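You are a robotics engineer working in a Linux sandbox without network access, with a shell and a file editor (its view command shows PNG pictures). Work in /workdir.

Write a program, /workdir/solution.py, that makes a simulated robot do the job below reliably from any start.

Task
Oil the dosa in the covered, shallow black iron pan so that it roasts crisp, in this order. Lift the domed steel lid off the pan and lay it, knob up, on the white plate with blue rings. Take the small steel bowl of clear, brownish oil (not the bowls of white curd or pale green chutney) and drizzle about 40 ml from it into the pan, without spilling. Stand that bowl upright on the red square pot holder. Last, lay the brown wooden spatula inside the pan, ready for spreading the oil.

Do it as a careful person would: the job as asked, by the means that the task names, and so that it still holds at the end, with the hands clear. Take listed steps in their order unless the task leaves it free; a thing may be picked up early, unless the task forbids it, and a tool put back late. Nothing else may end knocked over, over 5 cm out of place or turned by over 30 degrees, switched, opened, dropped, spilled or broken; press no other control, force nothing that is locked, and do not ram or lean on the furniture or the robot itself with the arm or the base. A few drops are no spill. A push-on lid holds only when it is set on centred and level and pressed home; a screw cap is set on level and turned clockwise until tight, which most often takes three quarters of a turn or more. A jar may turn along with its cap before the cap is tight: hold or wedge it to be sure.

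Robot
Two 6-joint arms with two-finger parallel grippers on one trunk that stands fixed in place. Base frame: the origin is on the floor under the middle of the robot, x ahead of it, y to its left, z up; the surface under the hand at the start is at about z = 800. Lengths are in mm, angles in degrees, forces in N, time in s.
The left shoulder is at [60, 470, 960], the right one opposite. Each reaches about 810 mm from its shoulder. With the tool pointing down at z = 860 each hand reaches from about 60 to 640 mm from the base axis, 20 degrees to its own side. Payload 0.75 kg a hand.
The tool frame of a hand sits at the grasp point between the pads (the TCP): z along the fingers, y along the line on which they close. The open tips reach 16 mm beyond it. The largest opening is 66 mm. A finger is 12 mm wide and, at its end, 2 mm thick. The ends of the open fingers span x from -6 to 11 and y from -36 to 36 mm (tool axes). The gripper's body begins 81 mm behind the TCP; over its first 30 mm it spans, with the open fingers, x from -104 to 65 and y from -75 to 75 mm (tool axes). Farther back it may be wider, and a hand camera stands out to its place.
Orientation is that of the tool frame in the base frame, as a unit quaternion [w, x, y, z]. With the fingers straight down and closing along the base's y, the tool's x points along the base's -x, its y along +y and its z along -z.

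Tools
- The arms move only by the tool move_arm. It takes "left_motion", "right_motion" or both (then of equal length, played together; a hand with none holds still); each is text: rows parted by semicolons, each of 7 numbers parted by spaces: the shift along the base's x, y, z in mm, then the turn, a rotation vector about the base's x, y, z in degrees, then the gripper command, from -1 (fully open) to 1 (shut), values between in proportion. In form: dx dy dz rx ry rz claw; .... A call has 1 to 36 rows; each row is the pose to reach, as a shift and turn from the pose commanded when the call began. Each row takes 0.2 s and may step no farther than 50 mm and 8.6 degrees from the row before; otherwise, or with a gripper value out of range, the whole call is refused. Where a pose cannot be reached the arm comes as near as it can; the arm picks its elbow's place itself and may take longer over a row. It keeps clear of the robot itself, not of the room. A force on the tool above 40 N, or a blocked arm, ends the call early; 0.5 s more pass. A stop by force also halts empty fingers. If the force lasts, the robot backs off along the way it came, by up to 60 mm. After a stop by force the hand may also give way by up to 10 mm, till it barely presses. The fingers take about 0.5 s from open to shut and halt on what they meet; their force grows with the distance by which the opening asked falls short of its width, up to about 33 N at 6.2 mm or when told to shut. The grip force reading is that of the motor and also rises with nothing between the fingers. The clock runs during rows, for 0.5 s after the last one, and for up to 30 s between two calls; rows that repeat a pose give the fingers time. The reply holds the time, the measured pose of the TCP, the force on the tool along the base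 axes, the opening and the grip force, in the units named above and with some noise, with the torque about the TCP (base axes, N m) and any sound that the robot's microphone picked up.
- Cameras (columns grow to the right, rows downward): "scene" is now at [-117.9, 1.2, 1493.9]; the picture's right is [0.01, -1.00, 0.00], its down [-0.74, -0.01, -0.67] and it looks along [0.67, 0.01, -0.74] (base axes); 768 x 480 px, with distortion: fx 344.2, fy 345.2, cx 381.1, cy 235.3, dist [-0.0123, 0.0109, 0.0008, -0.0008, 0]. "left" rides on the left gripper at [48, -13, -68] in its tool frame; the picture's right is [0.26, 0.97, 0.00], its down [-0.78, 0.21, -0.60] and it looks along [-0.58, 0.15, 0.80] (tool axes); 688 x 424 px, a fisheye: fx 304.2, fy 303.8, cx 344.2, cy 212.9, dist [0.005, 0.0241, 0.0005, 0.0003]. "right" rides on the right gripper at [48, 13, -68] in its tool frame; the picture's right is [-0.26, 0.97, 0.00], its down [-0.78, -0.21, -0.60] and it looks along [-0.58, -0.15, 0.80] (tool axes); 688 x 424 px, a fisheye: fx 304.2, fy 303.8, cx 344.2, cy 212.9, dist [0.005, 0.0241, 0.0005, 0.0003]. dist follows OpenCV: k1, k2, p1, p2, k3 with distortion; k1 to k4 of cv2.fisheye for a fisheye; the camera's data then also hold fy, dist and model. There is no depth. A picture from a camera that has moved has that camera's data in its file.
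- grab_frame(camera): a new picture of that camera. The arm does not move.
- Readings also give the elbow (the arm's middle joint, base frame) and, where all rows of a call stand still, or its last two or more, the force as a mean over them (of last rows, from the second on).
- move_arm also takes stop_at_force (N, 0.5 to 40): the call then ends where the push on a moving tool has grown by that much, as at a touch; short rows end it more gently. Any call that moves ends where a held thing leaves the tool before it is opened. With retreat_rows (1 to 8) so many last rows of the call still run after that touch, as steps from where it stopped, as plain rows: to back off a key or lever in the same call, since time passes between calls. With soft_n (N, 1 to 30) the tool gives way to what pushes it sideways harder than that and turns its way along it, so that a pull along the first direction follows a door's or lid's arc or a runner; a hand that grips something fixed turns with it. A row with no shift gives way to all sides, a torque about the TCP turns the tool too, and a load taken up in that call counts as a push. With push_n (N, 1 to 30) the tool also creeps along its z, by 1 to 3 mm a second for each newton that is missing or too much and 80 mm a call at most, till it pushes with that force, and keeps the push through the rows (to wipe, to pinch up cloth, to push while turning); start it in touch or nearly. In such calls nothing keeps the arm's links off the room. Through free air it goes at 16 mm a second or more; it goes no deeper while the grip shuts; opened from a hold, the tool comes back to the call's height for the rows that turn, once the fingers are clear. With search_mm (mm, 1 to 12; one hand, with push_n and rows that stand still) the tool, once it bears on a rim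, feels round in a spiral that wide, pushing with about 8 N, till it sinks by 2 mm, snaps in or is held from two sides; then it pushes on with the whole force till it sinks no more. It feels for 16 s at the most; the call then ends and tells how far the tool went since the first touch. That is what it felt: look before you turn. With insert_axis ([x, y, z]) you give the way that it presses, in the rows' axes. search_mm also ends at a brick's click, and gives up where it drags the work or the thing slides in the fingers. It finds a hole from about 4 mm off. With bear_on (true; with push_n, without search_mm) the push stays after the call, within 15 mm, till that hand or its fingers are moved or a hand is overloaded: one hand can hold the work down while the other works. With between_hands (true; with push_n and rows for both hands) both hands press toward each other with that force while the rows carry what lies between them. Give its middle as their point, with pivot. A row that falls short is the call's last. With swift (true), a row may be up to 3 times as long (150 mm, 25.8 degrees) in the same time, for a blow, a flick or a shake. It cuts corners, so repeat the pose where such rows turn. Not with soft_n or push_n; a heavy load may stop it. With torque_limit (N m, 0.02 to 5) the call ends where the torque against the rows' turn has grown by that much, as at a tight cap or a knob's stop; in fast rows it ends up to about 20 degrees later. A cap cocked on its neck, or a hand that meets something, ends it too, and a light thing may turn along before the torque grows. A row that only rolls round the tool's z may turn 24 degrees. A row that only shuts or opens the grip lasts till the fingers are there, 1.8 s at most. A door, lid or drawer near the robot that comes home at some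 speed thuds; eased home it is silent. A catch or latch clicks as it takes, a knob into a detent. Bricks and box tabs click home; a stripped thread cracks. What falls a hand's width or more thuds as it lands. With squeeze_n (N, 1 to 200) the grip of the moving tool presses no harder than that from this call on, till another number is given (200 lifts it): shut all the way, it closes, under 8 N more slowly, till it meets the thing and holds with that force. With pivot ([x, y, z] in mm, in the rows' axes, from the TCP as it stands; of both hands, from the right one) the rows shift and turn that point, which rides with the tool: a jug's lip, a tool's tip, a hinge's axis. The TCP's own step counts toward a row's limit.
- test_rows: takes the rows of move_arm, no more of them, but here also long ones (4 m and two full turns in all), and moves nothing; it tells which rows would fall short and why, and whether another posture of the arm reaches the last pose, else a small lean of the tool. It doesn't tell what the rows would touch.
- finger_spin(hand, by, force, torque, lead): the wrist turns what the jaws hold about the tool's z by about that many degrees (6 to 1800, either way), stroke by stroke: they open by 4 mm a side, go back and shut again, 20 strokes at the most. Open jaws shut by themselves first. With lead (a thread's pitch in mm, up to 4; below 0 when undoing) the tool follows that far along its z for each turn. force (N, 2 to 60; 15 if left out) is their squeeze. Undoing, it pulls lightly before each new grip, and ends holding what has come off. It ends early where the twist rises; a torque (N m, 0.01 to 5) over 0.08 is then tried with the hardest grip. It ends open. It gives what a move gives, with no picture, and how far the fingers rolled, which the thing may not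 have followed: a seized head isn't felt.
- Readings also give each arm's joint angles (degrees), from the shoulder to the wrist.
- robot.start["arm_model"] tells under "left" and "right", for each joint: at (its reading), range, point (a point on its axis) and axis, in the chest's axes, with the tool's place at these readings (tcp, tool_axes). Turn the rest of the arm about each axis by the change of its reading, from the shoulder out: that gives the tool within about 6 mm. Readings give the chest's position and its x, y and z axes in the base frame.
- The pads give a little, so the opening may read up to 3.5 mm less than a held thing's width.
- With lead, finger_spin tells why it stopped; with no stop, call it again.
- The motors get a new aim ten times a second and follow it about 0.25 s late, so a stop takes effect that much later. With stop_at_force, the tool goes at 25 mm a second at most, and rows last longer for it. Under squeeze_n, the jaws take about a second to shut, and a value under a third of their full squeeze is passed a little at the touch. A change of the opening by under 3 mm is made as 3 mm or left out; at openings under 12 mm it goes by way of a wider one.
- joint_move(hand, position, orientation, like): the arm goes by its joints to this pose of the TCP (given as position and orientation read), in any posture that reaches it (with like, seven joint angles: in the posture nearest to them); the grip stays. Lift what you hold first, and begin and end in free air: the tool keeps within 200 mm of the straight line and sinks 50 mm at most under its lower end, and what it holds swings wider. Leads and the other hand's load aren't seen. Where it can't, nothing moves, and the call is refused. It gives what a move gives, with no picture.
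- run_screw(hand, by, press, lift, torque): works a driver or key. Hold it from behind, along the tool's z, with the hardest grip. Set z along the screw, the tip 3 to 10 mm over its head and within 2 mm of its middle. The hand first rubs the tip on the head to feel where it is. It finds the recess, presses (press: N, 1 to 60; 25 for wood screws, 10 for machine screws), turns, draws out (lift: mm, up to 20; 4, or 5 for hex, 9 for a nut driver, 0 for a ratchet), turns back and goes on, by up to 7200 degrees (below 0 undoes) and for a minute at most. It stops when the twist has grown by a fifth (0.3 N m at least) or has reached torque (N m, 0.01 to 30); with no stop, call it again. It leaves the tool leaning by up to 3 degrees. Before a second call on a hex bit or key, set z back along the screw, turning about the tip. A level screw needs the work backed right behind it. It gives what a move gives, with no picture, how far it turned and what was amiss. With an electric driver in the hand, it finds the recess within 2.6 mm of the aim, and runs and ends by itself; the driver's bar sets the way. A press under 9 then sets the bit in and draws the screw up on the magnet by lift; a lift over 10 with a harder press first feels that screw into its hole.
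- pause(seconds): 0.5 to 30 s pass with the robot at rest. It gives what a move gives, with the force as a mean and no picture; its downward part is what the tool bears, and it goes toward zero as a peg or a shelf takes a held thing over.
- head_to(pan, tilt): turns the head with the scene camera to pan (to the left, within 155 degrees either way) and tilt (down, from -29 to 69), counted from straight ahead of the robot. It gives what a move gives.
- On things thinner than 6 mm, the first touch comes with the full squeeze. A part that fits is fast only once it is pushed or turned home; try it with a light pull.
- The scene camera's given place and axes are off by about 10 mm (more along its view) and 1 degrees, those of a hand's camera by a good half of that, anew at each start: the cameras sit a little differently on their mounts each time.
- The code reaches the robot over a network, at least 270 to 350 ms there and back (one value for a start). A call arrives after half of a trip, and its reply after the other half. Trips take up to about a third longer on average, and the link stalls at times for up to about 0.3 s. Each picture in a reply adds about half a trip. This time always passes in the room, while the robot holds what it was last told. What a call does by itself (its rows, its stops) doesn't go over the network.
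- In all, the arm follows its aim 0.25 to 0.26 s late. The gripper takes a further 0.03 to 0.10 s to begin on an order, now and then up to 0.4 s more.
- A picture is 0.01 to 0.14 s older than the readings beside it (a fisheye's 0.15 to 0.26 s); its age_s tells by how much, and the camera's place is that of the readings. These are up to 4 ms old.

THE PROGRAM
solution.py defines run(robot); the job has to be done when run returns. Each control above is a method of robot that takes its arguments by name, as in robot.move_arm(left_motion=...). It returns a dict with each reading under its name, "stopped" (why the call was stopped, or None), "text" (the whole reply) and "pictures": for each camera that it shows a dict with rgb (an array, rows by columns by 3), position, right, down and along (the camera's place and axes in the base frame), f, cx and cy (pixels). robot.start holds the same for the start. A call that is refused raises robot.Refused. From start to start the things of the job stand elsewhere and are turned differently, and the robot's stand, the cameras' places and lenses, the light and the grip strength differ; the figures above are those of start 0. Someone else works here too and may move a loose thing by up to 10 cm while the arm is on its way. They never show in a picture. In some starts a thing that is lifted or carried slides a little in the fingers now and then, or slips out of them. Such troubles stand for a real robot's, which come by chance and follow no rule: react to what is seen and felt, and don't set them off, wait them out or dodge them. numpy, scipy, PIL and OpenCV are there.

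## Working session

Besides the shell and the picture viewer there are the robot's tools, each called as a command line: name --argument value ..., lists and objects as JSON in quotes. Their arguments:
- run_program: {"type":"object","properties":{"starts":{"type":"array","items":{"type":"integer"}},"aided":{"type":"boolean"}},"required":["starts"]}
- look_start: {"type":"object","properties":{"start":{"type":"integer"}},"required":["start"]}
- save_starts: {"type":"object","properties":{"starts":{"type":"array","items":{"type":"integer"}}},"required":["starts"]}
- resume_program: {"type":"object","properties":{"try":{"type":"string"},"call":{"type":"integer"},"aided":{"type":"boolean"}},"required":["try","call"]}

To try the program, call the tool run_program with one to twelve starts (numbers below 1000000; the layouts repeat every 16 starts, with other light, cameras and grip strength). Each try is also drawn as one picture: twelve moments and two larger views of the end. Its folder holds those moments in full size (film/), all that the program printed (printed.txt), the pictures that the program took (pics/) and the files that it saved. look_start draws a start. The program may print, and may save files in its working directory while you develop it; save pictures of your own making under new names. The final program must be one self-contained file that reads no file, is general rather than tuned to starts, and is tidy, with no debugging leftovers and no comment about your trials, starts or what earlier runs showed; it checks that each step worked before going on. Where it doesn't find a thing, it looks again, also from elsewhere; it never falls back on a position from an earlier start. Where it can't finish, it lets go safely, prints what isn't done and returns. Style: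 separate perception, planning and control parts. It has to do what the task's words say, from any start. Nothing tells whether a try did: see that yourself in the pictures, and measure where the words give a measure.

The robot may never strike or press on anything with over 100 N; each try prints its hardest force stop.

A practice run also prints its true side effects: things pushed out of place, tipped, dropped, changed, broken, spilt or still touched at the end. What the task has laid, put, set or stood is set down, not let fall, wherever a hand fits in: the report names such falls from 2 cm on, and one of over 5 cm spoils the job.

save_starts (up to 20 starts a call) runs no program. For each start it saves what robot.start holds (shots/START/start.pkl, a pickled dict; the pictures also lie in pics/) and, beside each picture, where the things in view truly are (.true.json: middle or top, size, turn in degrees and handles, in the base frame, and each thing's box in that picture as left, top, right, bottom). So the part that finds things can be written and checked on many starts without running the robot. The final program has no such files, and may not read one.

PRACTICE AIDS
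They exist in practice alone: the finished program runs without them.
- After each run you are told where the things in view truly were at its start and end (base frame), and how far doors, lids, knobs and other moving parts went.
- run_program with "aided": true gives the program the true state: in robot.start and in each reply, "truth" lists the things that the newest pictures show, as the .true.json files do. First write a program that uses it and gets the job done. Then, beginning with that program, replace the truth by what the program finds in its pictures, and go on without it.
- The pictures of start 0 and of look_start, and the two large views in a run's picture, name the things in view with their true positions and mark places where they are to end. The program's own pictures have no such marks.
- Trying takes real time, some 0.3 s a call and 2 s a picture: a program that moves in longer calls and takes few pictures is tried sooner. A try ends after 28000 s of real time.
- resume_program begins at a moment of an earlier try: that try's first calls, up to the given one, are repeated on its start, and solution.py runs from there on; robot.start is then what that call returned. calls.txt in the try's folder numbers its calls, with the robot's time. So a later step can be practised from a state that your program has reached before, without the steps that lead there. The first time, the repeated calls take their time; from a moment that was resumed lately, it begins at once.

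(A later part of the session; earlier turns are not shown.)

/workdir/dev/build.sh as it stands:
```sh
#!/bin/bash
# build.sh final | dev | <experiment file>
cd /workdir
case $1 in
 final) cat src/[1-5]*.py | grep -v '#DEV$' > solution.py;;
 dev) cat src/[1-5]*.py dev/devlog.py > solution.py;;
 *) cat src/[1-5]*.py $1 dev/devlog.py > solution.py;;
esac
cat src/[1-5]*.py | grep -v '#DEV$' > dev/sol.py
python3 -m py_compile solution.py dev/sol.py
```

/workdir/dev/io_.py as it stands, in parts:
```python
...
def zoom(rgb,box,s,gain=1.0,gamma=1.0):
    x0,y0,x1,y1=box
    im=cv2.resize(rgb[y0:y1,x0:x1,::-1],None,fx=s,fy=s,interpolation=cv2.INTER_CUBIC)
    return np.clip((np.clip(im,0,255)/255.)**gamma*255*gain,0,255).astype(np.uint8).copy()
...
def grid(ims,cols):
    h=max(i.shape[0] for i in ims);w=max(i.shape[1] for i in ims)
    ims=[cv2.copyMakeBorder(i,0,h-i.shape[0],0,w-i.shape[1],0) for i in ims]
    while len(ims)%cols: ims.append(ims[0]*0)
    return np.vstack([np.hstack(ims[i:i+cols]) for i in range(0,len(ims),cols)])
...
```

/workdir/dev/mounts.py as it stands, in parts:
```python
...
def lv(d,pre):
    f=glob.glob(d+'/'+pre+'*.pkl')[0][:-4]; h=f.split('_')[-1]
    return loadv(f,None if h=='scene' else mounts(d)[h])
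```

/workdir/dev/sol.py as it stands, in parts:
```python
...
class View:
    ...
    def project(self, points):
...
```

```bash
cd /workdir && cat src/4_control.py src/5_job.py dev/devlog.py dev/e8.py
```

```text
# --------------------------------------------------------------------------------------
# Control: hands and head
# --------------------------------------------------------------------------------------
class Trouble(Exception):
    """Something went wrong with a step; it may be worth another try."""


class Hand:
    """One arm with its gripper and camera, steered in closed loop on its readings."""

    def __init__(self, body, name):
        self.body, self.name = body, name
        self.side = 1 if name == "left" else -1
        self.arm = Arm(body.robot.start, name)
        self.mount = STATED_MOUNT[name]
        self.skew = np.eye(3)  # turns the tool's read axes into its true ones
        self.slack = np.zeros(3)  # where waist, shoulder and elbow stand in their play, -1 to 1
        self.claw = -1.0
        self.load = None  # the name of what the fingers hold

    def reading(self, what):
        return self.body.readings[f"{self.name}_{what}"]

    @property
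    def pose(self):
        w, x, y, z = self.reading("orientation")
        return Pose(np.array(self.reading("position"), float),
                    self.skew @ Rotation.from_quat([x, y, z, w]).as_matrix())

    @property
    def opening(self):
        return self.reading("grip_width")

    def as_read(self, pose):
        return Pose(pose.p, self.skew.T @ pose.R)

    def leaning(self, point, heading, least, spare=20.0):
        """The pose at a point with the smallest lean that leaves the arm some stretch to spare."""
        for lean in np.arange(least, 66.0):
            pose = Pose(np.asarray(point, float), tool_axes(heading, lean))
            if self.arm.spare(self.as_read(pose)) >= spare:
                break
        return pose

    def picture(self):
        return View(self.body.robot.grab_frame(camera=self.name)["pictures"][self.name])

    def look(self):
        view = self.picture()
        read = view.pose.then(STATED_MOUNT[self.name].inverse())
        view.pose = Pose(read.p, self.skew @ read.R).then(self.mount)
        view.hidden = finger_mask(view, self.mount, self.opening)
        return view

    def level_by(self, found):
        """Learns the hand's true tilt from a level thing that it has just seen; returns its place."""
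        correction, tcp = swing(found.axis, UP), self.pose.p
        self.skew = correction @ self.skew
        return found._replace(centre=tcp + correction @ (found.centre - tcp), axis=UP)

    def _rows(self, path):
        """Rows for a path, led by the play of every joint that changes its direction."""
        start = self.as_read(self.pose)
        angles, slack = self.arm.angles(start), self.slack
        lead = self.arm.lead(start, slack)
        rows, last = [], np.zeros(6)
        for pose in map(self.as_read, path):
            ahead = self.arm.angles(pose)
            slack = np.clip(slack + (ahead - angles) / 0.1, -1, 1)
            angles = ahead
            led = self.arm.nudged(pose, self.arm.lead(pose, slack) - lead)
            row = np.r_[led.p - start.p, turn_vector(led.R @ start.R.T)]
            parts = int(max(np.linalg.norm(row[:3] - last[:3]) / 48,
                            np.linalg.norm(row[3:] - last[3:]) / 8.3)) + 1
            rows += [last + (row - last) * k / parts for k in range(1, parts + 1)]
            last = row
        return rows, slack

    def _play(self, rows, **options):
        """Runs rows in as many calls as they need; tells why they were stopped, if they were."""
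        done, stopped = np.zeros(6), None
        for first in range(0, len(rows), MAX_ROWS):
            chunk = rows[first:first + MAX_ROWS]
            text = ";".join(" ".join(f"{v:.2f}" for v in (
                *(row[:3] - done[:3]), *turn_vector(turn(row[3:]) @ turn(done[3:]).T), self.claw))
                for row in chunk)
            stopped = self.body.call("move_arm", **{f"{self.name}_motion": text}, **options).get("stopped")
            if self.load and self.opening < EMPTY_OPENING:
                lost, self.load = self.load, None
                raise Trouble(f"the {lost} slipped out of the fingers")
            if stopped:
                break
            done = chunk[-1]
        return stopped

    def follow(self, path, rest=1, **options):
        rows, self.slack = self._rows(path)
        return self._play(rows + [rows[-1]] * rest, **options)

    def move(self, goal, pace=BRISK, pivot=(0, 0, 0)):
        stopped = self.follow(straight_path(self.pose, goal, pace, pivot))
        if stopped:
            raise Trouble(f"the {self.name} arm was stopped: {stopped}")

    def reach(self, goal, pace=BRISK, pivot=(0, 0, 0), within=2.5, tries=4):
        """Moves to a pose and corrects till the readings agree with it."""
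        for _ in range(tries):
            self.move(goal, pace, pivot)
            if (np.linalg.norm(self.pose.p - goal.p) < within and
                    np.linalg.norm(turn_vector(self.pose.R @ goal.R.T)) < 0.5 * within):
                break

    def lower(self, farthest, force=5.0):
        """Goes down till it bears on something; a stop by the joints' friction is passed over."""
        floor, touches = self.pose.p[2] - farthest, 0
        target = self.pose
        while touches < 2 and self.pose.p[2] > floor + 2:
            height = self.pose.p[2]
            path = straight_path(self.pose, Pose(at_height(target.p, floor - 3), target.R), CREEP)
            stopped = self.follow(path, stop_at_force=force)
            touches = touches + 1 if height - self.pose.p[2] < 1.2 else int(bool(stopped))
        return touches == 2

    def set_opening(self, width):
        self.claw = float(np.clip(1 - 2 * width / FULL_OPENING, -1, 1))
        self._play([np.zeros(6)] * 3)

    def grasp(self, name, narrowest, widest):
        self.set_opening(0)
        if not narrowest <= self.opening <= widest:
            raise Trouble(f"the fingers missed the {name}")
        self.load = name

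    def release(self, width=FULL_OPENING):
        self.load = None
        self.set_opening(width)


class Body:
    """The robot: two hands, the head's camera and the newest readings."""

    def __init__(self, robot):
        self.robot = robot
        self.readings = dict(robot.start)
        self.left, self.right = Hand(self, "left"), Hand(self, "right")

    def call(self, tool, **arguments):
        reply = getattr(self.robot, tool)(**arguments)
        self.readings.update(reply)
        return reply

    def look(self):
        return View(self.robot.grab_frame(camera="scene")["pictures"]["scene"])


# --------------------------------------------------------------------------------------
# Control: the steps of the job
# --------------------------------------------------------------------------------------
class Job:
    def __init__(self, robot):
        self.body = Body(robot)
        self.left, self.right = self.body.left, self.body.right

    def rest(self, hand):
        """Lifts a hand clear of the counter and takes it out of the head's view."""
        if np.linalg.norm(hand.pose.p - rest_pose(hand).p) > 40:
            if hand.pose.p[2] < 990:
                hand.move(Pose(at_height(hand.pose.p, 1000), hand.pose.R), STEADY)
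            hand.move(rest_pose(hand))

    def wake(self):
        """Finds out how each hand's camera sits."""
        self.body.call("head_to", pan=0, tilt=HEAD_TILT)
        for hand in (self.left, self.right):
            self.rest(hand)
            best = 0.6
            for pose in wall_poses(hand):
                hand.move(pose)
                mount, support = measure_mount(hand.picture(), hand.name, hand.opening)
                log("mount", hand.name, mount.p - STATED_MOUNT[hand.name].p, support)  #DEV
                if support > best:
                    hand.mount, best = mount, support
                if best > 0.92:
                    break
            self.rest(hand)

    def outlooks(self):
        """Views of the counter, from the head first and then from each free hand."""
        yield self.body.look()
        free = [hand for hand in (self.right, self.left) if not hand.load]
        for hand in free:
            self.rest(hand)
        for pan in (-20, 20, 0):
            self.body.call("head_to", pan=pan, tilt=HEAD_TILT)
            yield self.body.look()
        if len(free) == 2:
            for hand in free:
                for pose in search_poses(hand):
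                    hand.move(pose)
                    yield hand.look()
                self.rest(hand)

    def locate(self, *things):
        """The place of the first of some things that can be seen."""
        for view in self.outlooks():
            for thing in things:
                found = find(view, thing)
                if found:
                    log("located", thing.name, found)  #DEV
                    return found
        raise Trouble(f"the {things[0].name} was not found")

    def sight(self, hand, thing, near, reach, yaw=None):
        """Finds a level thing in a hand's picture, and the hand's own tilt by it."""
        found = find(hand.look(), thing, near, (reach, reach), yaw)
        log("sighted", thing.name, found)  #DEV
        if not found:
            raise Trouble(f"the {thing.name} is not where it was seen")
        return hand.level_by(found)

    def home_in(self, hand, thing, found, grip_of, back, up, tilt):
        """Hovers off a thing till the hand's camera finds it where it was expected."""
        for _ in range(4):
            hand.reach(standing_off(grip_of(found), back, up), STEADY, within=4, tries=2)
            seen = follow_up(hand.look(), thing, found, (24, 16), tilt)
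            log("homing", thing.name, seen)  #DEV
            if seen.support < 0.65:
                break
            if np.linalg.norm(seen.centre - found.centre) < 10:
                return seen
            found = seen._replace(axis=UP)
        raise Trouble(f"the {thing.name} is not where it was seen")

    # The lid ---------------------------------------------------------------------------
    def take_lid(self, knob):
        hand = self.left
        hand.move(standing_off(knob_grip(hand, knob.centre), 50, 120))
        view = hand.look()
        lid = find(view, LID, knob.centre, (130, 130))
        if lid:
            knob = hand.level_by(lid)
            knob = knob._replace(centre=knob.centre + KNOB_RISE * UP)
        else:
            knob = follow_up(view, KNOB, knob, (45, 25), 0.7)
        knob = self.home_in(hand, KNOB, knob, lambda found: knob_grip(hand, found.centre), 0, 38, 0.7)
        hand.reach(knob_grip(hand, knob.centre), GENTLE)
        hand.grasp("lid", 22, 40)
        hand.reach(hand.pose.shifted([0, 0, LID_LIFT]), GENTLE, within=5, tries=2)

    def move_lid(self):
        hand = self.left
        self.rest(hand)
        plate = self.locate(PLATE)
        knob = self.locate(LID, KNOB)
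        knob = knob._replace(centre=at_height(knob.centre, KNOB.height))
        heading = hand.arm.bearing((plate.centre + knob.centre) / 2)
        over_plate = hand.leaning(at_height(plate.centre, KNOB.height + LID_LIFT), heading, 15)
        hand.move(standing_off(over_plate, 70, 110))
        goal = self.sight(hand, PLATE, plate.centre, 130).centre + (KNOB_RISE + LID_LIFT) * UP
        skew = hand.skew
        self.take_lid(knob)
        hand.skew = skew
        hand.move(Pose(goal - [25, 0, 0], over_plate.R), STEADY)
        hand.reach(Pose(goal, over_plate.R), STEADY, within=4)
        hand.lower(LID_LIFT + 20)
        hand.release()
        self.rest(hand)

    # The oil ---------------------------------------------------------------------------
    def take_bowl(self):
        hand = self.right
        self.rest(hand)
        bowl = self.locate(BOWL)
        hand.move(Pose(np.minimum(bowl.centre + [-130, -60, 165], [570, 0, 1100]), tool_axes(35, 25)))
        bowl = self.sight(hand, BOWL, bowl.centre, 160)
        hand.set_opening(BOWL_OPENING)

        def grip_of(found):
            return bowl_grip(hand, found.centre)

        bowl = hand.level_by(self.home_in(hand, BOWL, bowl, grip_of, 45, 75, 2))
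        bowl = self.home_in(hand, BOWL, bowl, grip_of, 10, 36, 1)
        grip = grip_of(bowl)
        hand.reach(standing_off(grip, 0, 22), GENTLE, within=3)
        hand.reach(grip, GENTLE, within=3, tries=3)
        hand.look()  #DEV
        hand.grasp("bowl", 2, 12)
        hand.look()  #DEV
        return bowl



# ---- development wrapper: logs every call ----
import pickle as _pk, traceback as _tb, time as _time
np.set_printoptions(precision=1, suppress=True, linewidth=200)
_LOG = open('log.txt', 'w')
def _fmt(x):
    if isinstance(x, Found): return f'<{x.centre} tilt {x.axis[:2]*57.3} sup {x.support:.2f} yaw {x.yaw:.0f}>'
    return str(round(x, 2)) if isinstance(x, (float, np.floating)) else str(x)
def log(*a):
    _LOG.write(' '.join(map(_fmt, a)) + '\n'); _LOG.flush()
WATCH = ['steel oil bowl']
class _Spy:
    def __init__(s, robot):
        s._r = robot; s.start = robot.start; s.Refused = robot.Refused; s.n = 0; s.truth = {}; s.last = robot.start
        s._truth(robot.start)
    def _truth(s, r):
        for o in r.get('truth') or []: s.truth[o['name']] = o
    def __getattr__(s, name):
        def f(**k):
            s.n += 1
            r = getattr(s._r, name)(**k); s._truth(r)
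            if name == 'grab_frame':
                cam = k['camera']; p = dict(r['pictures'][cam])
                cv2.imwrite(f'v{s.n:03d}_{cam}.png', np.asarray(p.pop('rgb'))[..., ::-1])
                _pk.dump((p, {a: b for a, b in s.last.items() if a not in ('pictures', 'truth', 'text')}, r.get('truth')), open(f'v{s.n:03d}_{cam}.pkl', 'wb'))
                log(f'  #{s.n} pic {cam}', *[(o['name'][:9], o['centre'], o.get('tilt')) for o in r.get('truth') or [] if o['name'] in WATCH])
            else:
                if 'time' in r: s.last = r
                hs = [h for h in ('left', 'right') if h + '_motion' in k] or ['right']
                for h in hs:
                    if h + '_position' not in r: log(f'  #{s.n}', name, r.get('text')); continue
                    w, x, y, z = r[h + '_orientation']; R = Rotation.from_quat([x, y, z, w]).as_matrix()
                    extra = [l for l in r['text'].split('\n') if not l.startswith(('time', 'left', 'right', 'chest', 'head'))]
                    log(f'  #{s.n}', name[:4], h[0], len(k.get(h + '_motion', '').split(';')), 't', r['time'], r[h + '_position'], 'hd %.1f lean %.1f yz %.1f' % (heading_of(R[:, 1]) - 90, angle_between(R[:, 2], -UP), np.degrees(np.arcsin(R[2, 1]))),
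                        'F', r[h + '_ft_force'], 'w', r[h + '_grip_width'], r[h + '_grasp_force'], 'q', [round(v) for i, v in enumerate(r[h + '_joint angles']) if i != 2], (r['stopped'] or '')[:70], *[e for e in extra if not e.startswith('stopped')])
            return r
        return f
_real_run = run
def run(robot):
    try: _real_run(_Spy(robot))
    except Exception:
        log(_tb.format_exc()); raise
def run(robot):
    J=Job(robot); B=J.body; L,R=J.left,J.right
    J.wake(); J.move_lid()
    pan=J.locate(DOSA)
    bowl=J.take_bowl()
    g=R.pose; held=g.into(bowl.centre); log('held',held)
    lean=angle_between(g.R[:,2],-UP)
    roll=turn(-6*toward(45))
    R.reach(Pose(g.p+[0,0,25],roll@g.R),GENTLE,within=4,tries=2); R.look(); B.look()
    R.move(R.pose.shifted([-120,-15,8]),GENTLE); R.look()
    hd=85; Rm=turn([0,0,hd-45])@roll@g.R
    c=at_height(pan.centre-28*toward(hd-90),905)
    R.reach(Pose(c-Rm@held,Rm),(9,1.5),pivot=held,within=4); R.look(); B.look()
    for hl,az,dist,off,lean in ((-75,90,240,45,28),(-75,90,230,55,36),(-60,70,230,45,28)):
        Rl=tool_axes(hl,lean); eye=c+dist*(np.sin(np.radians(off))*toward(az)+np.cos(np.radians(off))*UP)
        L.move(Pose(eye-Rl@L.mount.p,Rl)); L.look()
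```

```bash
cd /workdir && ls runs/010_start16 && cat runs/010_start16/log.txt | cut -c1-260
```

```text
calls.txt
film
film.png
log.txt
pics
printed.txt
solution.py
v004_left.pkl
v004_left.png
v008_right.pkl
v008_right.png
v010_scene.pkl
v010_scene.png
v011_scene.pkl
v011_scene.png
v013_left.pkl
v013_left.png
v015_left.pkl
v015_left.png
v017_left.pkl
v017_left.png
v032_scene.pkl
v032_scene.png
v033_scene.pkl
v033_scene.png
v035_right.pkl
v035_right.png
v039_right.pkl
v039_right.png
v041_right.pkl
v041_right.png
v043_right.pkl
v043_right.png
v048_right.pkl
v048_right.png
v050_right.pkl
v050_right.png
v053_right.pkl
v053_right.png
v054_scene.pkl
v054_scene.png
  #1 head r 1 t 1.2 [328.9, -132.8, 1056.1] hd 0.0 lean 0.7 yz -0.6 F [-2.6, -3.0, -2.4] w 65.9 0.0 q [52, 15, 71, 0, 95, 51] 
  #2 move l 14 t 4.8 [299.3, 461.5, 1123.2] hd -0.1 lean 19.6 yz -0.8 F [8.5, -2.5, 9.2] w 65.9 0.0 q [2, -34, 111, 0, 84, 2] 
  #3 move l 12 t 8.1 [397.2, 398.5, 1215.6] hd -12.2 lean 71.4 yz -0.3 F [-1.0, 0.0, 7.1] w 65.9 0.0 q [12, -39, 120, 2, 28, -2] 
  #4 pic left ('steel oil', [738.0, -116.0, 831.0], 0)
mount left [-11.1   7.2  15.2] 0.97
  #5 move l 13 t 12.5 [301.5, 459.8, 1120.3] hd -0.0 lean 20.7 yz -0.2 F [-5.0, -1.7, -8.0] w 65.9 0.1 q [3, -35, 112, -1, 82, 3] 
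  #6 move r 13 t 15.9 [299.7, -460.6, 1124.2] hd 0.0 lean 19.5 yz 0.7 F [9.5, 3.9, 8.3] w 65.9 0.1 q [2, -34, 110, 0, 84, 2] 
  #7 move r 13 t 19.3 [397.2, -308.0, 1214.8] hd 30.4 lean 71.7 yz 0.1 F [-1.8, -1.7, 7.0] w 65.9 0.0 q [21, -33, 116, 20, 26, -21] 
  #8 pic right ('steel oil', [738.0, -116.0, 831.0], 0)
mount right [-7.9 -5.3 12.8] 1.0
  #9 move r 14 t 24.0 [299.9, -459.2, 1120.2] hd -0.1 lean 20.8 yz 0.2 F [-6.3, 1.2, -9.5] w 65.9 0.0 q [3, -35, 112, -1, 82, 3] 
  #10 pic scene ('steel oil', [738.0, -116.0, 831.0], 0)
located plate <[418.1 352.  823. ] tilt [0.  0.2] sup 1.00 yaw 0>
  #11 pic scene ('steel oil', [738.0, -116.0, 831.0], 0)
located lid <[432.7  37.6 824. ] tilt [0.1 0.2] sup 0.98 yaw 0>
  #12 move l 9 t 30.6 [360.4, 394.0, 1022.7] hd -37.0 lean 14.5 yz 0.0 F [-4.8, 2.4, 0.7] w 65.9 0.1 q [10, -17, 116, 7, 68, -29] 
  #13 pic left ('steel oil', [738.0, -116.0, 831.0], 0)
sighted plate <[428.4 375.9 822.7] tilt [ 0.8 -0.5] sup 1.00 yaw 0>
  #14 move l 13 t 35.1 [400.9, 76.8, 995.5] hd -49.6 lean 13.9 yz -0.0 F [-12.3, 15.2, -6.3] w 65.9 0.0 q [49, 23, 71, 0, 72, 0] 
  #15 pic left ('steel oil', [738.0, -116.0, 831.0], 0)
  #16 move l 9 t 38.5 [450.9, 54.9, 914.0] hd -47.0 lean 13.7 yz 0.3 F [-16.1, 16.0, -0.7] w 65.9 0.0 q [47, 37, 64, 0, 66, 0] 
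  #17 pic left ('steel oil', [738.0, -116.0, 831.0], 0)
homing lid's knob <[451.8  50.1 876.2] tilt [ 0.1 -0.1] sup 0.87 yaw 0>
  #18 move l 8 t 41.8 [452.3, 48.3, 877.5] hd -47.1 lean 13.9 yz 0.6 F [3.9, -2.8, 6.3] w 65.9 0.1 q [47, 40, 65, -1, 61, 0] 
  #19 move l 2 t 43.0 [452.0, 50.1, 872.0] hd -46.8 lean 13.9 yz 1.0 F [16.3, -16.6, -1.2] w 65.9 0.1 q [47, 40, 66, -1, 60, 1] 
  #20 move l 2 t 44.2 [452.7, 51.2, 874.3] hd -46.8 lean 14.2 yz 0.8 F [14.1, -16.4, -3.2] w 65.9 0.0 q [47, 40, 67, -1, 60, 1] 
  #21 move l 3 t 46.0 [451.7, 50.6, 874.2] hd -46.9 lean 14.3 yz 0.6 F [9.4, -11.4, -0.3] w 30.1 25.3 q [47, 40, 67, -1, 59, 0] 
  #22 move l 7 t 48.3 [452.5, 51.2, 899.7] hd -46.8 lean 13.7 yz 0.4 F [-0.2, 0.0, -9.9] w 30.1 26.1 q [47, 38, 64, -1, 64, 0] 
  #23 move l 3 t 49.7 [451.1, 49.9, 906.8] hd -47.0 lean 14.3 yz 0.6 F [10.1, -9.9, -6.9] w 30.1 25.7 q [47, 38, 64, -1, 64, 0] 
  #24 move l 25 t 55.5 [407.7, 372.5, 930.0] hd -36.7 lean 14.9 yz -0.6 F [14.3, -4.8, -3.7] w 30.0 25.1 q [12, -2, 120, 9, 50, -30] 
  #25 move l 4 t 57.1 [426.9, 374.1, 911.2] hd -36.9 lean 14.0 yz -0.5 F [-12.2, 1.1, -1.3] w 30.0 25.1 q [11, 3, 117, 9, 48, -31] 
  #26 move l 2 t 58.4 [431.3, 373.9, 911.9] hd -37.1 lean 14.2 yz -0.2 F [-12.9, 3.6, -2.2] w 30.0 25.3 q [11, 4, 116, 8, 48, -31] 
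  #27 move l 24 t 59.9 [431.4, 374.1, 910.9] hd -37.3 lean 14.1 yz 0.2 F [-4.0, 0.6, -2.3] w 30.0 25.4 q [11, 4, 116, 8, 48, -31] stopped in row 4 (left hand): the force on the tool changed by as much
  #28 move l 23 t 61.7 [431.8, 374.1, 910.8] hd -37.2 lean 14.2 yz 0.2 F [-0.8, 0.9, -1.7] w 30.0 25.1 q [11, 4, 116, 8, 47, -31] stopped in row 5 (left hand): the force on the tool changed by as much
  #29 move l 3 t 63.3 [430.1, 373.4, 910.8] hd -37.3 lean 13.9 yz -0.3 F [-6.2, 0.3, -3.4] w 65.9 0.0 q [11, 4, 116, 8, 48, -31] 
  #30 move l 8 t 65.7 [433.4, 372.9, 1003.3] hd -37.4 lean 14.4 yz 0.1 F [0.9, 0.7, -9.5] w 65.9 0.0 q [11, -2, 105, 7, 65, -28] 
  #31 move l 9 t 68.3 [303.7, 459.0, 1126.4] hd 0.1 lean 19.7 yz 1.8 F [1.6, -1.2, -9.3] w 65.9 0.0 q [6, -33, 110, -4, 84, 5] 
  #32 pic scene ('steel oil', [738.0, -116.0, 831.0], 0)
located pan with the dosa <[435.6  37.6 806. ] tilt [-0.  -0.1] sup 0.93 yaw 0>
  #33 pic scene ('steel oil', [738.0, -116.0, 831.0], 0)
located oil bowl <[ 714.4 -130.4  861. ] tilt [-0.2  0. ] sup 0.79 yaw 0>
  #34 move r 16 t 76.3 [568.3, -190.6, 1022.4] hd 35.1 lean 24.8 yz -0.1 F [-22.0, -11.9, -8.8] w 65.9 0.2 q [28, 29, 59, 3, 67, -8] 
  #35 pic right ('steel oil', [738.0, -116.0, 831.0], 0)
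sighted oil bowl <[ 738.1 -128.8  860.2] tilt [-2.   2.1] sup 1.00 yaw 0>
  #36 move r 3 t 79.2 [569.2, -189.0, 1022.7] hd 35.2 lean 25.1 yz 0.0 F [4.2, 2.1, 5.8] w 40.0 0.1 q [28, 29, 59, 3, 67, -8] 
  #37 move r 12 t 82.4 [662.2, -127.8, 918.8] hd 45.3 lean 48.1 yz -2.3 F [-22.8, -9.3, 1.3] w 40.0 0.0 q [26, 46, 58, 25, 32, -36] 
  #38 move r 2 t 83.6 [665.9, -127.2, 921.7] hd 45.0 lean 49.1 yz -3.1 F [-21.2, -11.2, 1.5] w 40.0 0.1 q [26, 46, 57, 24, 31, -36] 
  #39 pic right ('steel oil', [738.0, -116.0, 831.0], 0)
homing oil bowl <[ 728.  -105.9  854.6] tilt [ 2.1 -0.9] sup 0.96 yaw 0>
  #40 move r 3 t 86.1 [660.9, -108.4, 922.4] hd 44.7 lean 51.4 yz -3.2 F [4.7, 2.4, 5.0] w 40.0 0.0 q [28, 47, 58, 25, 27, -36] 
  #41 pic right ('steel oil', [738.0, -116.0, 831.0], 0)
homing oil bowl <[ 727.2 -104.2  854.1] tilt [ 2.1 -1.1] sup 1.00 yaw 0>
  #42 move r 5 t 89.0 [686.5, -84.9, 880.1] hd 45.0 lean 52.2 yz -0.9 F [-30.3, -14.7, 3.0] w 40.0 0.1 q [28, 59, 42, 26, 30, -34] 
  #43 pic right ('steel oil', [738.0, -116.0, 831.0], 0)
homing oil bowl <[ 730.6 -105.3  855.9] tilt [0.1 0.1] sup 0.83 yaw 0>
  #44 move r 4 t 92.0 [695.5, -76.7, 867.6] hd 45.0 lean 53.3 yz -0.6 F [-31.5, -15.6, 2.9] w 40.0 0.0 q [28, 64, 35, 26, 31, -33] 
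  #45 move r 5 t 93.8 [696.1, -76.2, 854.0] hd 45.2 lean 53.8 yz -1.0 F [0.6, -0.3, 7.9] w 40.0 0.0 q [28, 66, 36, 28, 29, -36] 
  #46 move r 3 t 95.2 [696.0, -76.2, 851.7] hd 45.3 lean 53.9 yz -1.2 F [-17.9, -9.0, 10.4] w 40.0 0.3 q [28, 66, 36, 28, 28, -36] 
  #47 move r 2 t 96.4 [697.0, -76.7, 851.8] hd 45.1 lean 53.9 yz -1.0 F [-24.5, -11.3, 9.9] w 40.0 0.5 q [28, 66, 35, 28, 29, -36] 
  #48 pic right ('steel oil', [737.0, -117.0, 832.0], 2)
  #49 move r 3 t 98.5 [698.5, -78.3, 850.9] hd 44.8 lean 53.8 yz -1.2 F [-11.7, -7.2, 10.7] w 9.2 26.1 q [28, 66, 35, 27, 29, -35] 
  #50 pic right ('steel oil', [734.0, -120.0, 835.0], 8)
held [ -6.  -41.8   0.3]
  #51 move r 6 t 101.0 [695.1, -80.8, 855.4] hd 45.0 lean 52.1 yz -6.2 F [35.5, 15.3, -5.5] w 6.6 26.1 q [29, 64, 37, 18, 28, -31] 
  #52 move r 5 t 102.8 [695.9, -77.4, 861.9] hd 44.7 lean 52.7 yz -6.0 F [-4.7, -4.1, -11.1] w 6.4 25.5 q [29, 64, 37, 18, 28, -30] 
  #53 pic right ('steel oil', [733.0, -117.0, 841.0], 9)
  #54 pic scene ('steel oil', [733.0, -117.0, 841.0], 9)
  #55 move r 22 t 105.1 [692.6, -77.4, 860.9] hd 44.7 lean 52.5 yz -5.6 F [-30.5, -14.7, -0.4] w 6.4 26.1 q [30, 63, 39, 19, 28, -30] stopped in row 3 (right hand): the force on the tool passed its limit  stops so far: 1, the hardest at 40 N
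Traceback (most recent call last):
  File "solution.py", line 1018, in run
    try: _real_run(_Spy(robot))
         ~~~~~~~~~^^^^^^^^^^^^^
  File "solution.py", line 972, in run
    R.move(R.pose.shifted([-120,-15,8]),GENTLE); R.look()
    ~~~~~~^^^^^^^^^^^^^^^^^^^^^^^^^^^^^^^^^^^^^
  File "solution.py", line 774, in move
    raise Trouble(f"the {self.name} arm was stopped: {stopped}")
<run_path>.Trouble: the right arm was stopped: stopped in row 3 (right hand): the force on the tool passed its limit at 40 N (the readings are from after the stop); the commanded pose is now the measured one
```

```bash
cd /workdir && cat runs/010_start21/log.txt | cut -c1-240 | sed -n 18,200p
```

```text
sighted plate <[370.2 313.4 824.2] tilt [2.6 2.3] sup 1.00 yaw 0>
  #14 move l 13 t 36.1 [370.5, 38.4, 995.4] hd -54.5 lean 15.6 yz -3.4 F [-12.9, 19.9, -7.3] w 66.0 0.2 q [53, 25, 69, 4, 71, -2] 
  #15 pic left ('steel oil', [688.0, -166.0, 831.0], 0)
  #16 move l 8 t 39.7 [400.5, 11.7, 916.3] hd -53.6 lean 13.3 yz -3.1 F [-15.3, 18.4, -1.5] w 66.0 0.0 q [52, 38, 62, 4, 68, -2] 
  #17 pic left ('steel oil', [688.0, -166.0, 831.0], 0)
homing lid's knob <[402.8   6.8 877.7] tilt [-0.4  0.5] sup 0.75 yaw 0>
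  #18 move l 8 t 43.0 [402.2, 5.2, 879.2] hd -53.5 lean 14.1 yz -3.0 F [3.6, -3.1, 5.6] w 66.0 0.0 q [52, 40, 64, 4, 62, -2] 
  #19 move l 2 t 44.3 [402.0, 6.7, 875.3] hd -53.4 lean 13.8 yz -3.0 F [2.7, -4.6, 6.3] w 66.0 0.1 q [52, 40, 65, 4, 61, -2] 
  #20 move l 3 t 46.0 [402.3, 7.5, 874.7] hd -53.5 lean 13.8 yz -3.0 F [-12.3, 14.3, 0.6] w 29.9 24.7 q [52, 40, 65, 4, 61, -2] 
  #21 move l 7 t 48.2 [401.9, 8.4, 895.1] hd -53.7 lean 12.9 yz -3.1 F [-1.0, 1.4, -11.2] w 29.9 24.8 q [52, 40, 62, 4, 66, -2] 
  #22 move l 3 t 49.9 [403.7, 7.1, 906.7] hd -53.3 lean 13.3 yz -2.9 F [0.4, -0.6, -11.6] w 29.9 24.7 q [52, 39, 61, 3, 67, -2] 
  #23 move l 24 t 55.5 [353.1, 319.3, 933.6] hd -43.1 lean 16.6 yz -4.5 F [14.1, -6.9, -3.5] w 29.9 25.6 q [21, -8, 126, 13, 50, -29] 
  #24 move l 4 t 57.2 [375.0, 322.3, 911.5] hd -43.0 lean 15.3 yz -4.0 F [-13.8, 3.6, -0.4] w 29.9 25.0 q [20, -2, 124, 13, 47, -31] 
  #25 move l 2 t 58.6 [380.0, 322.0, 913.0] hd -43.0 lean 15.2 yz -3.2 F [-12.5, 5.4, -2.9] w 29.9 25.1 q [20, -1, 123, 12, 47, -30] 
  #26 move l 24 t 60.1 [379.2, 320.9, 911.9] hd -43.2 lean 15.0 yz -3.4 F [-5.7, 0.7, -2.6] w 29.9 24.5 q [20, -1, 123, 12, 47, -30] stopped in row 3 (left hand): the force on the tool changed by as much
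  #27 move l 23 t 61.9 [380.0, 320.8, 912.2] hd -43.2 lean 15.1 yz -3.3 F [0.8, -0.1, -1.1] w 29.9 24.7 q [20, -1, 123, 12, 47, -30] stopped in row 5 (left hand): the force on the tool changed by as much
  #28 move l 3 t 63.6 [378.7, 321.6, 911.6] hd -43.1 lean 14.6 yz -3.3 F [-0.6, 1.3, -0.2] w 66.0 0.1 q [20, -1, 122, 12, 47, -30] 
  #29 move l 8 t 66.0 [381.1, 321.0, 1001.2] hd -43.3 lean 15.1 yz -3.0 F [1.7, -0.3, -9.8] w 66.0 0.1 q [20, -8, 112, 9, 64, -26] 
  #30 move l 10 t 68.9 [303.3, 457.6, 1125.3] hd -0.2 lean 17.7 yz -1.5 F [2.4, -1.9, -8.7] w 66.0 0.0 q [2, -32, 109, 1, 86, 2] 
  #31 pic scene ('steel oil', [688.0, -166.0, 831.0], 0)
located pan with the dosa <[401.9  -1.3 806. ] tilt [-0.1 -0.1] sup 0.83 yaw 0>
  #32 pic scene ('steel oil', [688.0, -166.0, 831.0], 0)
located oil bowl <[ 691.7 -170.3  861. ] tilt [-0.2  0.1] sup 0.68 yaw 0>
  #33 move r 14 t 77.0 [559.3, -231.2, 1022.2] hd 34.9 lean 24.8 yz -0.2 F [-22.0, -9.1, -8.9] w 66.0 0.2 q [24, 23, 69, 5, 64, -12] 
  #34 pic right ('steel oil', [688.0, -166.0, 831.0], 0)
sighted oil bowl <[ 684.1 -166.3  871. ] tilt [-1.6 -2. ] sup 0.97 yaw 0>
  #35 move r 3 t 79.9 [559.6, -230.7, 1022.7] hd 35.0 lean 24.9 yz -0.2 F [-11.3, -4.6, -1.9] w 40.0 0.0 q [24, 23, 69, 5, 64, -12] 
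  #36 move r 10 t 82.8 [611.5, -175.3, 931.2] hd 45.2 lean 47.4 yz 0.6 F [0.1, 0.7, 5.1] w 40.0 0.0 q [23, 32, 80, 38, 28, -50] 
  #37 pic right ('steel oil', [688.0, -166.0, 831.0], 0)
homing oil bowl <[ 685.5 -173.7  863.1] tilt [0.8 0.2] sup 0.99 yaw 0>
  #38 move r 6 t 85.8 [643.6, -152.3, 887.2] hd 45.3 lean 47.0 yz 0.7 F [-16.0, -7.4, 2.4] w 40.0 0.0 q [24, 43, 69, 36, 28, -48] 
  #39 pic right ('steel oil', [688.0, -166.0, 831.0], 0)
homing oil bowl <[ 687.2 -171.5  864.3] tilt [0.2 0.1] sup 0.89 yaw 0>
  #40 move r 4 t 88.7 [650.5, -142.9, 875.7] hd 44.8 lean 46.8 yz 0.8 F [-22.8, -10.6, 2.5] w 40.0 0.1 q [25, 46, 65, 34, 28, -44] 
  #41 move r 5 t 90.5 [650.8, -142.3, 857.7] hd 45.2 lean 46.6 yz 1.0 F [-12.0, -4.7, 5.9] w 40.0 0.0 q [24, 48, 65, 37, 27, -48] 
  #42 move r 2 t 91.8 [652.9, -143.0, 855.5] hd 45.3 lean 46.9 yz 0.3 F [-12.0, -4.1, 6.7] w 39.8 0.0 q [24, 49, 65, 37, 26, -48] 
  #43 pic right ('steel oil', [688.0, -166.0, 831.0], 0)
  #44 move r 3 t 93.9 [655.7, -145.9, 856.1] hd 45.4 lean 47.2 yz -0.5 F [-2.2, -1.2, 7.0] w 7.1 24.9 q [24, 49, 65, 37, 26, -49] 
  #45 pic right ('steel oil', [682.0, -172.0, 832.0], 2)
held [ -8.  -40.5  -2.4]
  #46 move r 6 t 96.5 [651.2, -144.5, 862.1] hd 44.7 lean 45.8 yz -4.6 F [23.8, 9.4, -10.1] w 6.4 25.3 q [26, 47, 66, 26, 24, -41] 
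  #47 move r 5 t 98.3 [654.7, -146.8, 875.6] hd 45.3 lean 46.8 yz -6.2 F [1.9, 2.7, -10.4] w 6.4 24.5 q [26, 46, 66, 26, 24, -42] 
  #48 pic right ('steel oil', [683.0, -175.0, 853.0], 3)
  #49 pic scene ('steel oil', [683.0, -175.0, 853.0], 3)
  #50 move r 22 t 104.7 [538.4, -159.7, 900.3] hd 45.4 lean 48.1 yz -7.0 F [17.5, 7.7, -9.8] w 6.4 24.9 q [31, 25, 101, 43, 9, -58] 
  #51 pic right ('steel oil', [566.0, -186.0, 878.0], 4)
  #52 move r 31 t 112.3 [334.4, -3.0, 899.7] hd 84.8 lean 48.5 yz -7.5 F [-9.2, -12.7, 0.0] w 6.4 25.2 q [53, 22, 106, 71, 20, -98] 
  #53 move r 2 t 113.6 [334.1, 0.9, 892.4] hd 85.5 lean 47.6 yz -7.5 F [-8.7, -13.9, 1.9] w 6.4 24.8 q [53, 23, 105, 70, 20, -97] 
  #54 pic right ('steel oil', [373.0, -2.0, 871.0], 4)
  #55 pic scene ('steel oil', [373.0, -2.0, 871.0], 4)
  #56 move l 17 t 118.9 [400.5, 95.9, 1019.0] hd -74.9 lean 29.1 yz -4.2 F [-15.7, 12.2, -6.1] w 66.0 0.2 q [40, 14, 84, 22, 61, -40] 
  #57 pic left ('steel oil', [374.0, -1.0, 872.0], 4)
  #58 move l 3 t 120.9 [406.9, 109.2, 1003.0] hd -75.0 lean 37.0 yz -3.3 F [15.0, -12.0, 2.3] w 66.0 0.1 q [37, 11, 94, 32, 50, -53] 
  #59 pic left ('steel oil', [374.0, 0.0, 872.0], 4)
  #60 move l 5 t 123.2 [477.1, 88.9, 1025.9] hd -60.5 lean 29.2 yz -2.8 F [-17.5, 14.0, -7.3] w 66.0 0.0 q [38, 24, 68, 15, 63, -26] 
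  #61 pic left ('steel oil', [374.0, 0.0, 872.0], 4)
```

```bash
cd /workdir && cat dev/mont.py dev/io_.py dev/mounts.py dev/unwrap.py; ls runs/010_start24 | tail -12; tail -22 runs/010_start24/log.txt | cut -c1-220; python3 dev/mont.py /tmp/m.png 3 1.0 runs/010_start21 v057 v059 v061
```

```text
import sys,cv2,numpy as np,glob,os
# mont.py out cols scale dir names...
out,cols,sc,d=sys.argv[1],int(sys.argv[2]),float(sys.argv[3]),sys.argv[4]
ims=[]
for n in sys.argv[5:]:
    for f in sorted(glob.glob(os.path.join(d,n+'*.png'))):
        im=cv2.imread(f)
        im=cv2.resize(im,(int(688*sc),int(424*sc)),interpolation=cv2.INTER_AREA if sc<1 else cv2.INTER_CUBIC)
        cv2.putText(im,os.path.basename(f)[:-4],(3,14),0,0.5,(0,255,255),1)
        ims.append(im)
while len(ims)%cols: ims.append(ims[0]*0)
cv2.imwrite(out,np.vstack([np.hstack(ims[i:i+cols]) for i in range(0,len(ims),cols)]))
import sys,json,pickle,glob,os; sys.path.insert(0,'/workdir/dev')
import numpy as np,cv2
np.set_printoptions(precision=1,suppress=True,linewidth=200)
def loadp(path):
    p=json.load(open(path+'.json')); p['rgb']=cv2.imread(path+'.png')[...,::-1].copy(); return p
def zoom(rgb,box,s,gain=1.0,gamma=1.0):
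    x0,y0,x1,y1=box
    im=cv2.resize(rgb[y0:y1,x0:x1,::-1],None,fx=s,fy=s,interpolation=cv2.INTER_CUBIC)
    return np.clip((np.clip(im,0,255)/255.)**gamma*255*gain,0,255).astype(np.uint8).copy()
def dots(im,uv,box,s,col=(0,255,0),r=1):
    for u,v in np.reshape(uv,(-1,2)):
        if np.isfinite(u) and abs(u)<1e4 and abs(v)<1e4: cv2.circle(im,(int((u-box[0]+.5)*s),int((v-box[1]+.5)*s)),r,col,-1)
def grid(ims,cols):
    h=max(i.shape[0] for i in ims);w=max(i.shape[1] for i in ims)
    ims=[cv2.copyMakeBorder(i,0,h-i.shape[0],0,w-i.shape[1],0) for i in ims]
    while len(ims)%cols: ims.append(ims[0]*0)
    return np.vstack([np.hstack(ims[i:i+cols]) for i in range(0,len(ims),cols)])
def loadv(path,mount=None):
    """a view saved by the dev wrapper"""
    import sol
    path=glob.glob(path+'*.pkl')[0][:-4]
    p,rd,truth=pickle.load(open(path+'.pkl','rb')); p['rgb']=cv2.imread(path+'.png')[...,::-1].copy()
    v=sol.View(p); h=path.split('_')[-1]; v.rd=rd; v.truth={o['name']:o for o in truth or []}; v.name=os.path.basename(path)
    if h!='scene': hand_view(v,h,mount,rd[h+'_grip_width'])
    return v
def hand_view(v,h,mount,w):
    import sol
    v.tool=v.pose.then(sol.STATED_MOUNT[h].inverse())
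    if mount is not None:
        v.pose=v.tool.then(mount); v.hidden=sol.finger_mask(v,mount,w)
    return v
from io_ import *
import sol
def mounts(d):
    f=d+'/mounts.pkl'
    if not os.path.exists(f):
        out={}
        for h in ('left','right'):
            fits=[]
            for p in sorted(glob.glob(d+f'/v*_{h}.pkl'))[:1]:
                fits.append(sol.measure_mount(loadv(p[:-4]),h,66))
            m=max(fits,key=lambda f:f[1])[0]; out[h]=(m.p,m.R)
        pickle.dump(out,open(f,'wb'))
    return {h:sol.Pose(*m) for h,m in pickle.load(open(f,'rb')).items()}
def lv(d,pre):
    f=glob.glob(d+'/'+pre+'*.pkl')[0][:-4]; h=f.split('_')[-1]
    return loadv(f,None if h=='scene' else mounts(d)[h])
from mounts import *
from sol import *
def unwrap(v,f,span=100,rad=lambda d:44.0-0.04*d):
    far=heading_of(f.pose.R.T@(f.centre-v.pose.p))
    A,D=np.meshgrid(np.radians(far+np.arange(-span,span,.5)),np.arange(-4,50,.25))
    r=np.where(D<3,47.5-np.clip(D,0,3)*1.2,rad(D))
    im=zoom(v.colours(f.pose.out(np.stack([r*np.cos(A),r*np.sin(A),-D],-1))).astype(np.uint8),(0,0,999,999),1,gamma=.6,gain=1.15)
    for d in range(0,50,5):
        for x in (0,190,390): cv2.line(im,(x,int((d+4)*4)),(x+(10 if d%10==0 else 4),int((d+4)*4)),(0,255,0),1)
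    return im
if __name__=='__main__':
    ims=[]
    for d in sorted(glob.glob('/workdir/runs/008_*')):
        for p in ('v011','v013'):
            v=lv(d,p); c=at_height(v.truth['steel oil bowl']['centre'],861)
            f=follow_up(v,BOWL,Found(c,UP,0),(25,20)); ims.append(unwrap(v,f))
    for p in ('v059','v063','v065'):
        v=lv('/workdir/runs/006_start3',p); c=np.array(v.truth['steel oil bowl']['centre'])+[0,0,30]
        f=follow_up(v,BOWL,Found(c,UP,0),(30,25),12); f=follow_up(v,BOWL,f,(6,6),3); print(f,v.truth['steel oil bowl']); ims.append(unwrap(v,f))
    cv2.imwrite('a.png',grid(ims,4))
v049_right.pkl
v049_right.png
v052_right.pkl
v052_right.png
v053_scene.pkl
v053_scene.png
v055_left.pkl
v055_left.png
v057_left.pkl
v057_left.png
v059_left.pkl
v059_left.png
  #39 move r 4 t 85.6 [649.2, -135.5, 873.3] hd 45.1 lean 45.9 yz -3.5 F [-20.8, -11.3, 1.7] w 40.0 0.2 q [26, 47, 65, 26, 26, -39] 
  #40 move r 5 t 87.4 [649.5, -134.0, 853.8] hd 45.2 lean 45.8 yz -3.4 F [7.6, 2.6, 5.0] w 40.0 0.0 q [26, 49, 65, 28, 24, -41] 
  #41 pic right ('steel oil', [688.0, -166.0, 831.0], 0)
  #42 move r 3 t 89.5 [650.0, -134.3, 854.2] hd 45.7 lean 45.9 yz -4.0 F [3.7, 2.3, 6.6] w 7.7 32.5 q [26, 49, 65, 28, 24, -43] 
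  #43 pic right ('steel oil', [679.0, -167.0, 831.0], 0)
held [ -7.1 -45.6  -2.5]
  #44 move r 6 t 92.0 [648.1, -135.8, 863.7] hd 45.3 lean 45.2 yz -8.8 F [23.2, 10.5, -8.8] w 6.6 32.0 q [28, 47, 66, 16, 23, -33] 
  #45 move r 4 t 93.6 [648.7, -135.4, 874.5] hd 45.4 lean 45.8 yz -9.3 F [2.9, 1.3, -11.2] w 6.6 31.4 q [28, 46, 66, 15, 23, -33] 
  #46 pic right ('steel oil', [678.0, -170.0, 851.0], 1)
  #47 pic scene ('steel oil', [678.0, -170.0, 852.0], 1)
  #48 move r 22 t 99.8 [531.7, -148.6, 896.7] hd 45.4 lean 47.0 yz -10.1 F [16.4, 9.6, -7.2] w 6.4 32.7 q [34, 25, 100, 10, 8, -26] 
  #49 pic right ('steel oil', [561.0, -183.0, 873.0], 2)
  #50 move r 31 t 107.3 [323.3, -8.2, 900.8] hd 85.8 lean 45.2 yz -9.4 F [-5.3, -6.7, 2.0] w 6.4 31.9 q [55, 20, 107, 58, 18, -85] 
  #51 move r 2 t 108.5 [321.2, -7.7, 892.4] hd 86.5 lean 44.1 yz -9.4 F [-7.4, -11.7, 1.0] w 6.4 31.7 q [55, 21, 107, 56, 18, -84] 
  #52 pic right ('steel oil', [364.0, -15.0, 871.0], 0)
  #53 pic scene ('steel oil', [364.0, -14.0, 872.0], 1)
  #54 move l 17 t 113.6 [394.8, 105.0, 1033.2] hd -74.8 lean 33.3 yz -2.5 F [-11.5, 10.0, -4.5] w 66.0 0.0 q [40, 10, 89, 24, 57, -44] 
  #55 pic left ('steel oil', [365.0, -13.0, 872.0], 1)
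  #56 move l 3 t 115.5 [396.7, 120.1, 1015.3] hd -75.3 lean 41.9 yz -1.5 F [14.0, -9.3, 0.7] w 66.0 0.1 q [36, 6, 101, 38, 46, -60] 
  #57 pic left ('steel oil', [365.0, -13.0, 872.0], 1)
  #58 move l 5 t 117.8 [463.9, 96.8, 1036.2] hd -60.4 lean 33.7 yz -2.2 F [-13.0, 10.8, -5.1] w 66.0 0.1 q [38, 18, 77, 17, 56, -28] 
  #59 pic left ('steel oil', [365.0, -13.0, 872.0], 1)
```

View /tmp/m.png

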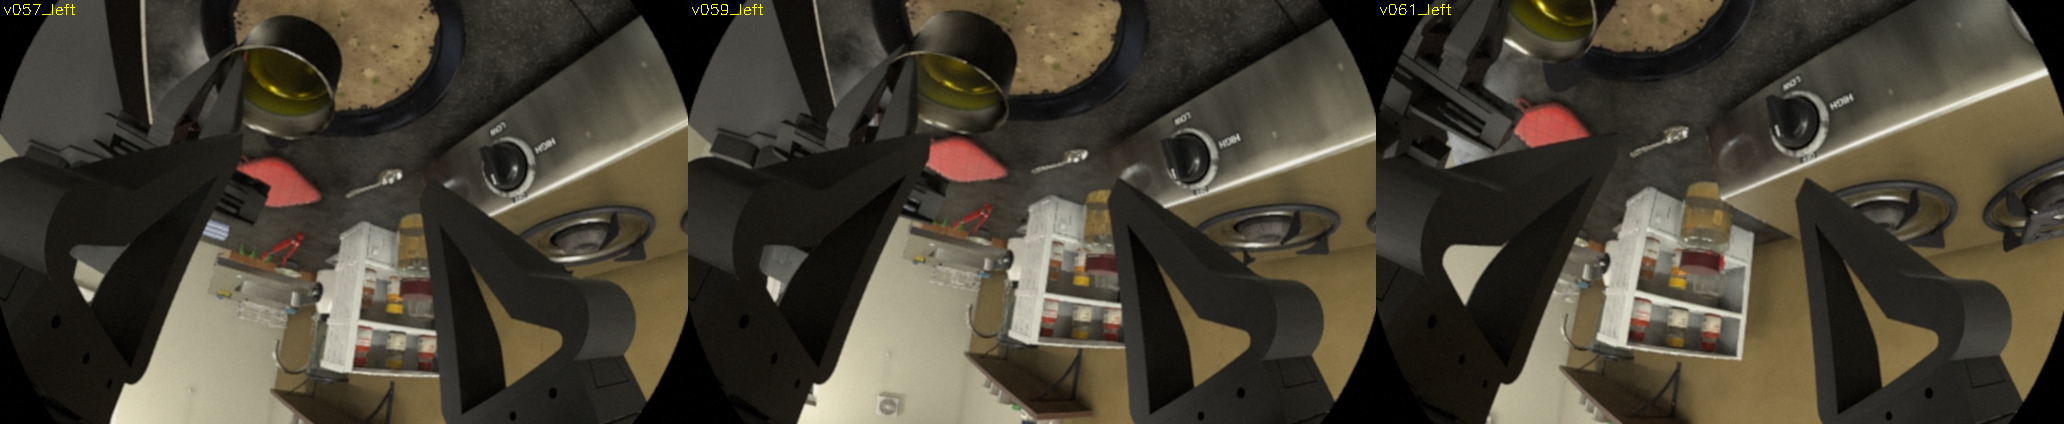

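```bash
cd /workdir/dev && bash build.sh dev 2>&1 | tail -1; cat > t20.py <<'E'
from mounts import *
from sol import *
ims=[]
for d,ps in (('21',('v057','v059')),('24',('v055','v057'))):
    for p in ps:
        v=lv('/workdir/runs/010_start'+d,p)
        c=np.array(v.truth['steel oil bowl']['centre'])+[0,0,10]
        u=v.project(c).astype(int); print(u)
        x0=max(u[0]-90,0); y0=max(u[1]-75,0); box=(x0,y0,x0+180,y0+150)
        ims.append(zoom(v.rgb.astype(np.uint8),box,4,gamma=.7))
cv2.imwrite('/tmp/a.png',grid(ims,2))
E
python3 t20.py
```

```text
[288  80]
[271  72]
[279  66]
[269  60]
```

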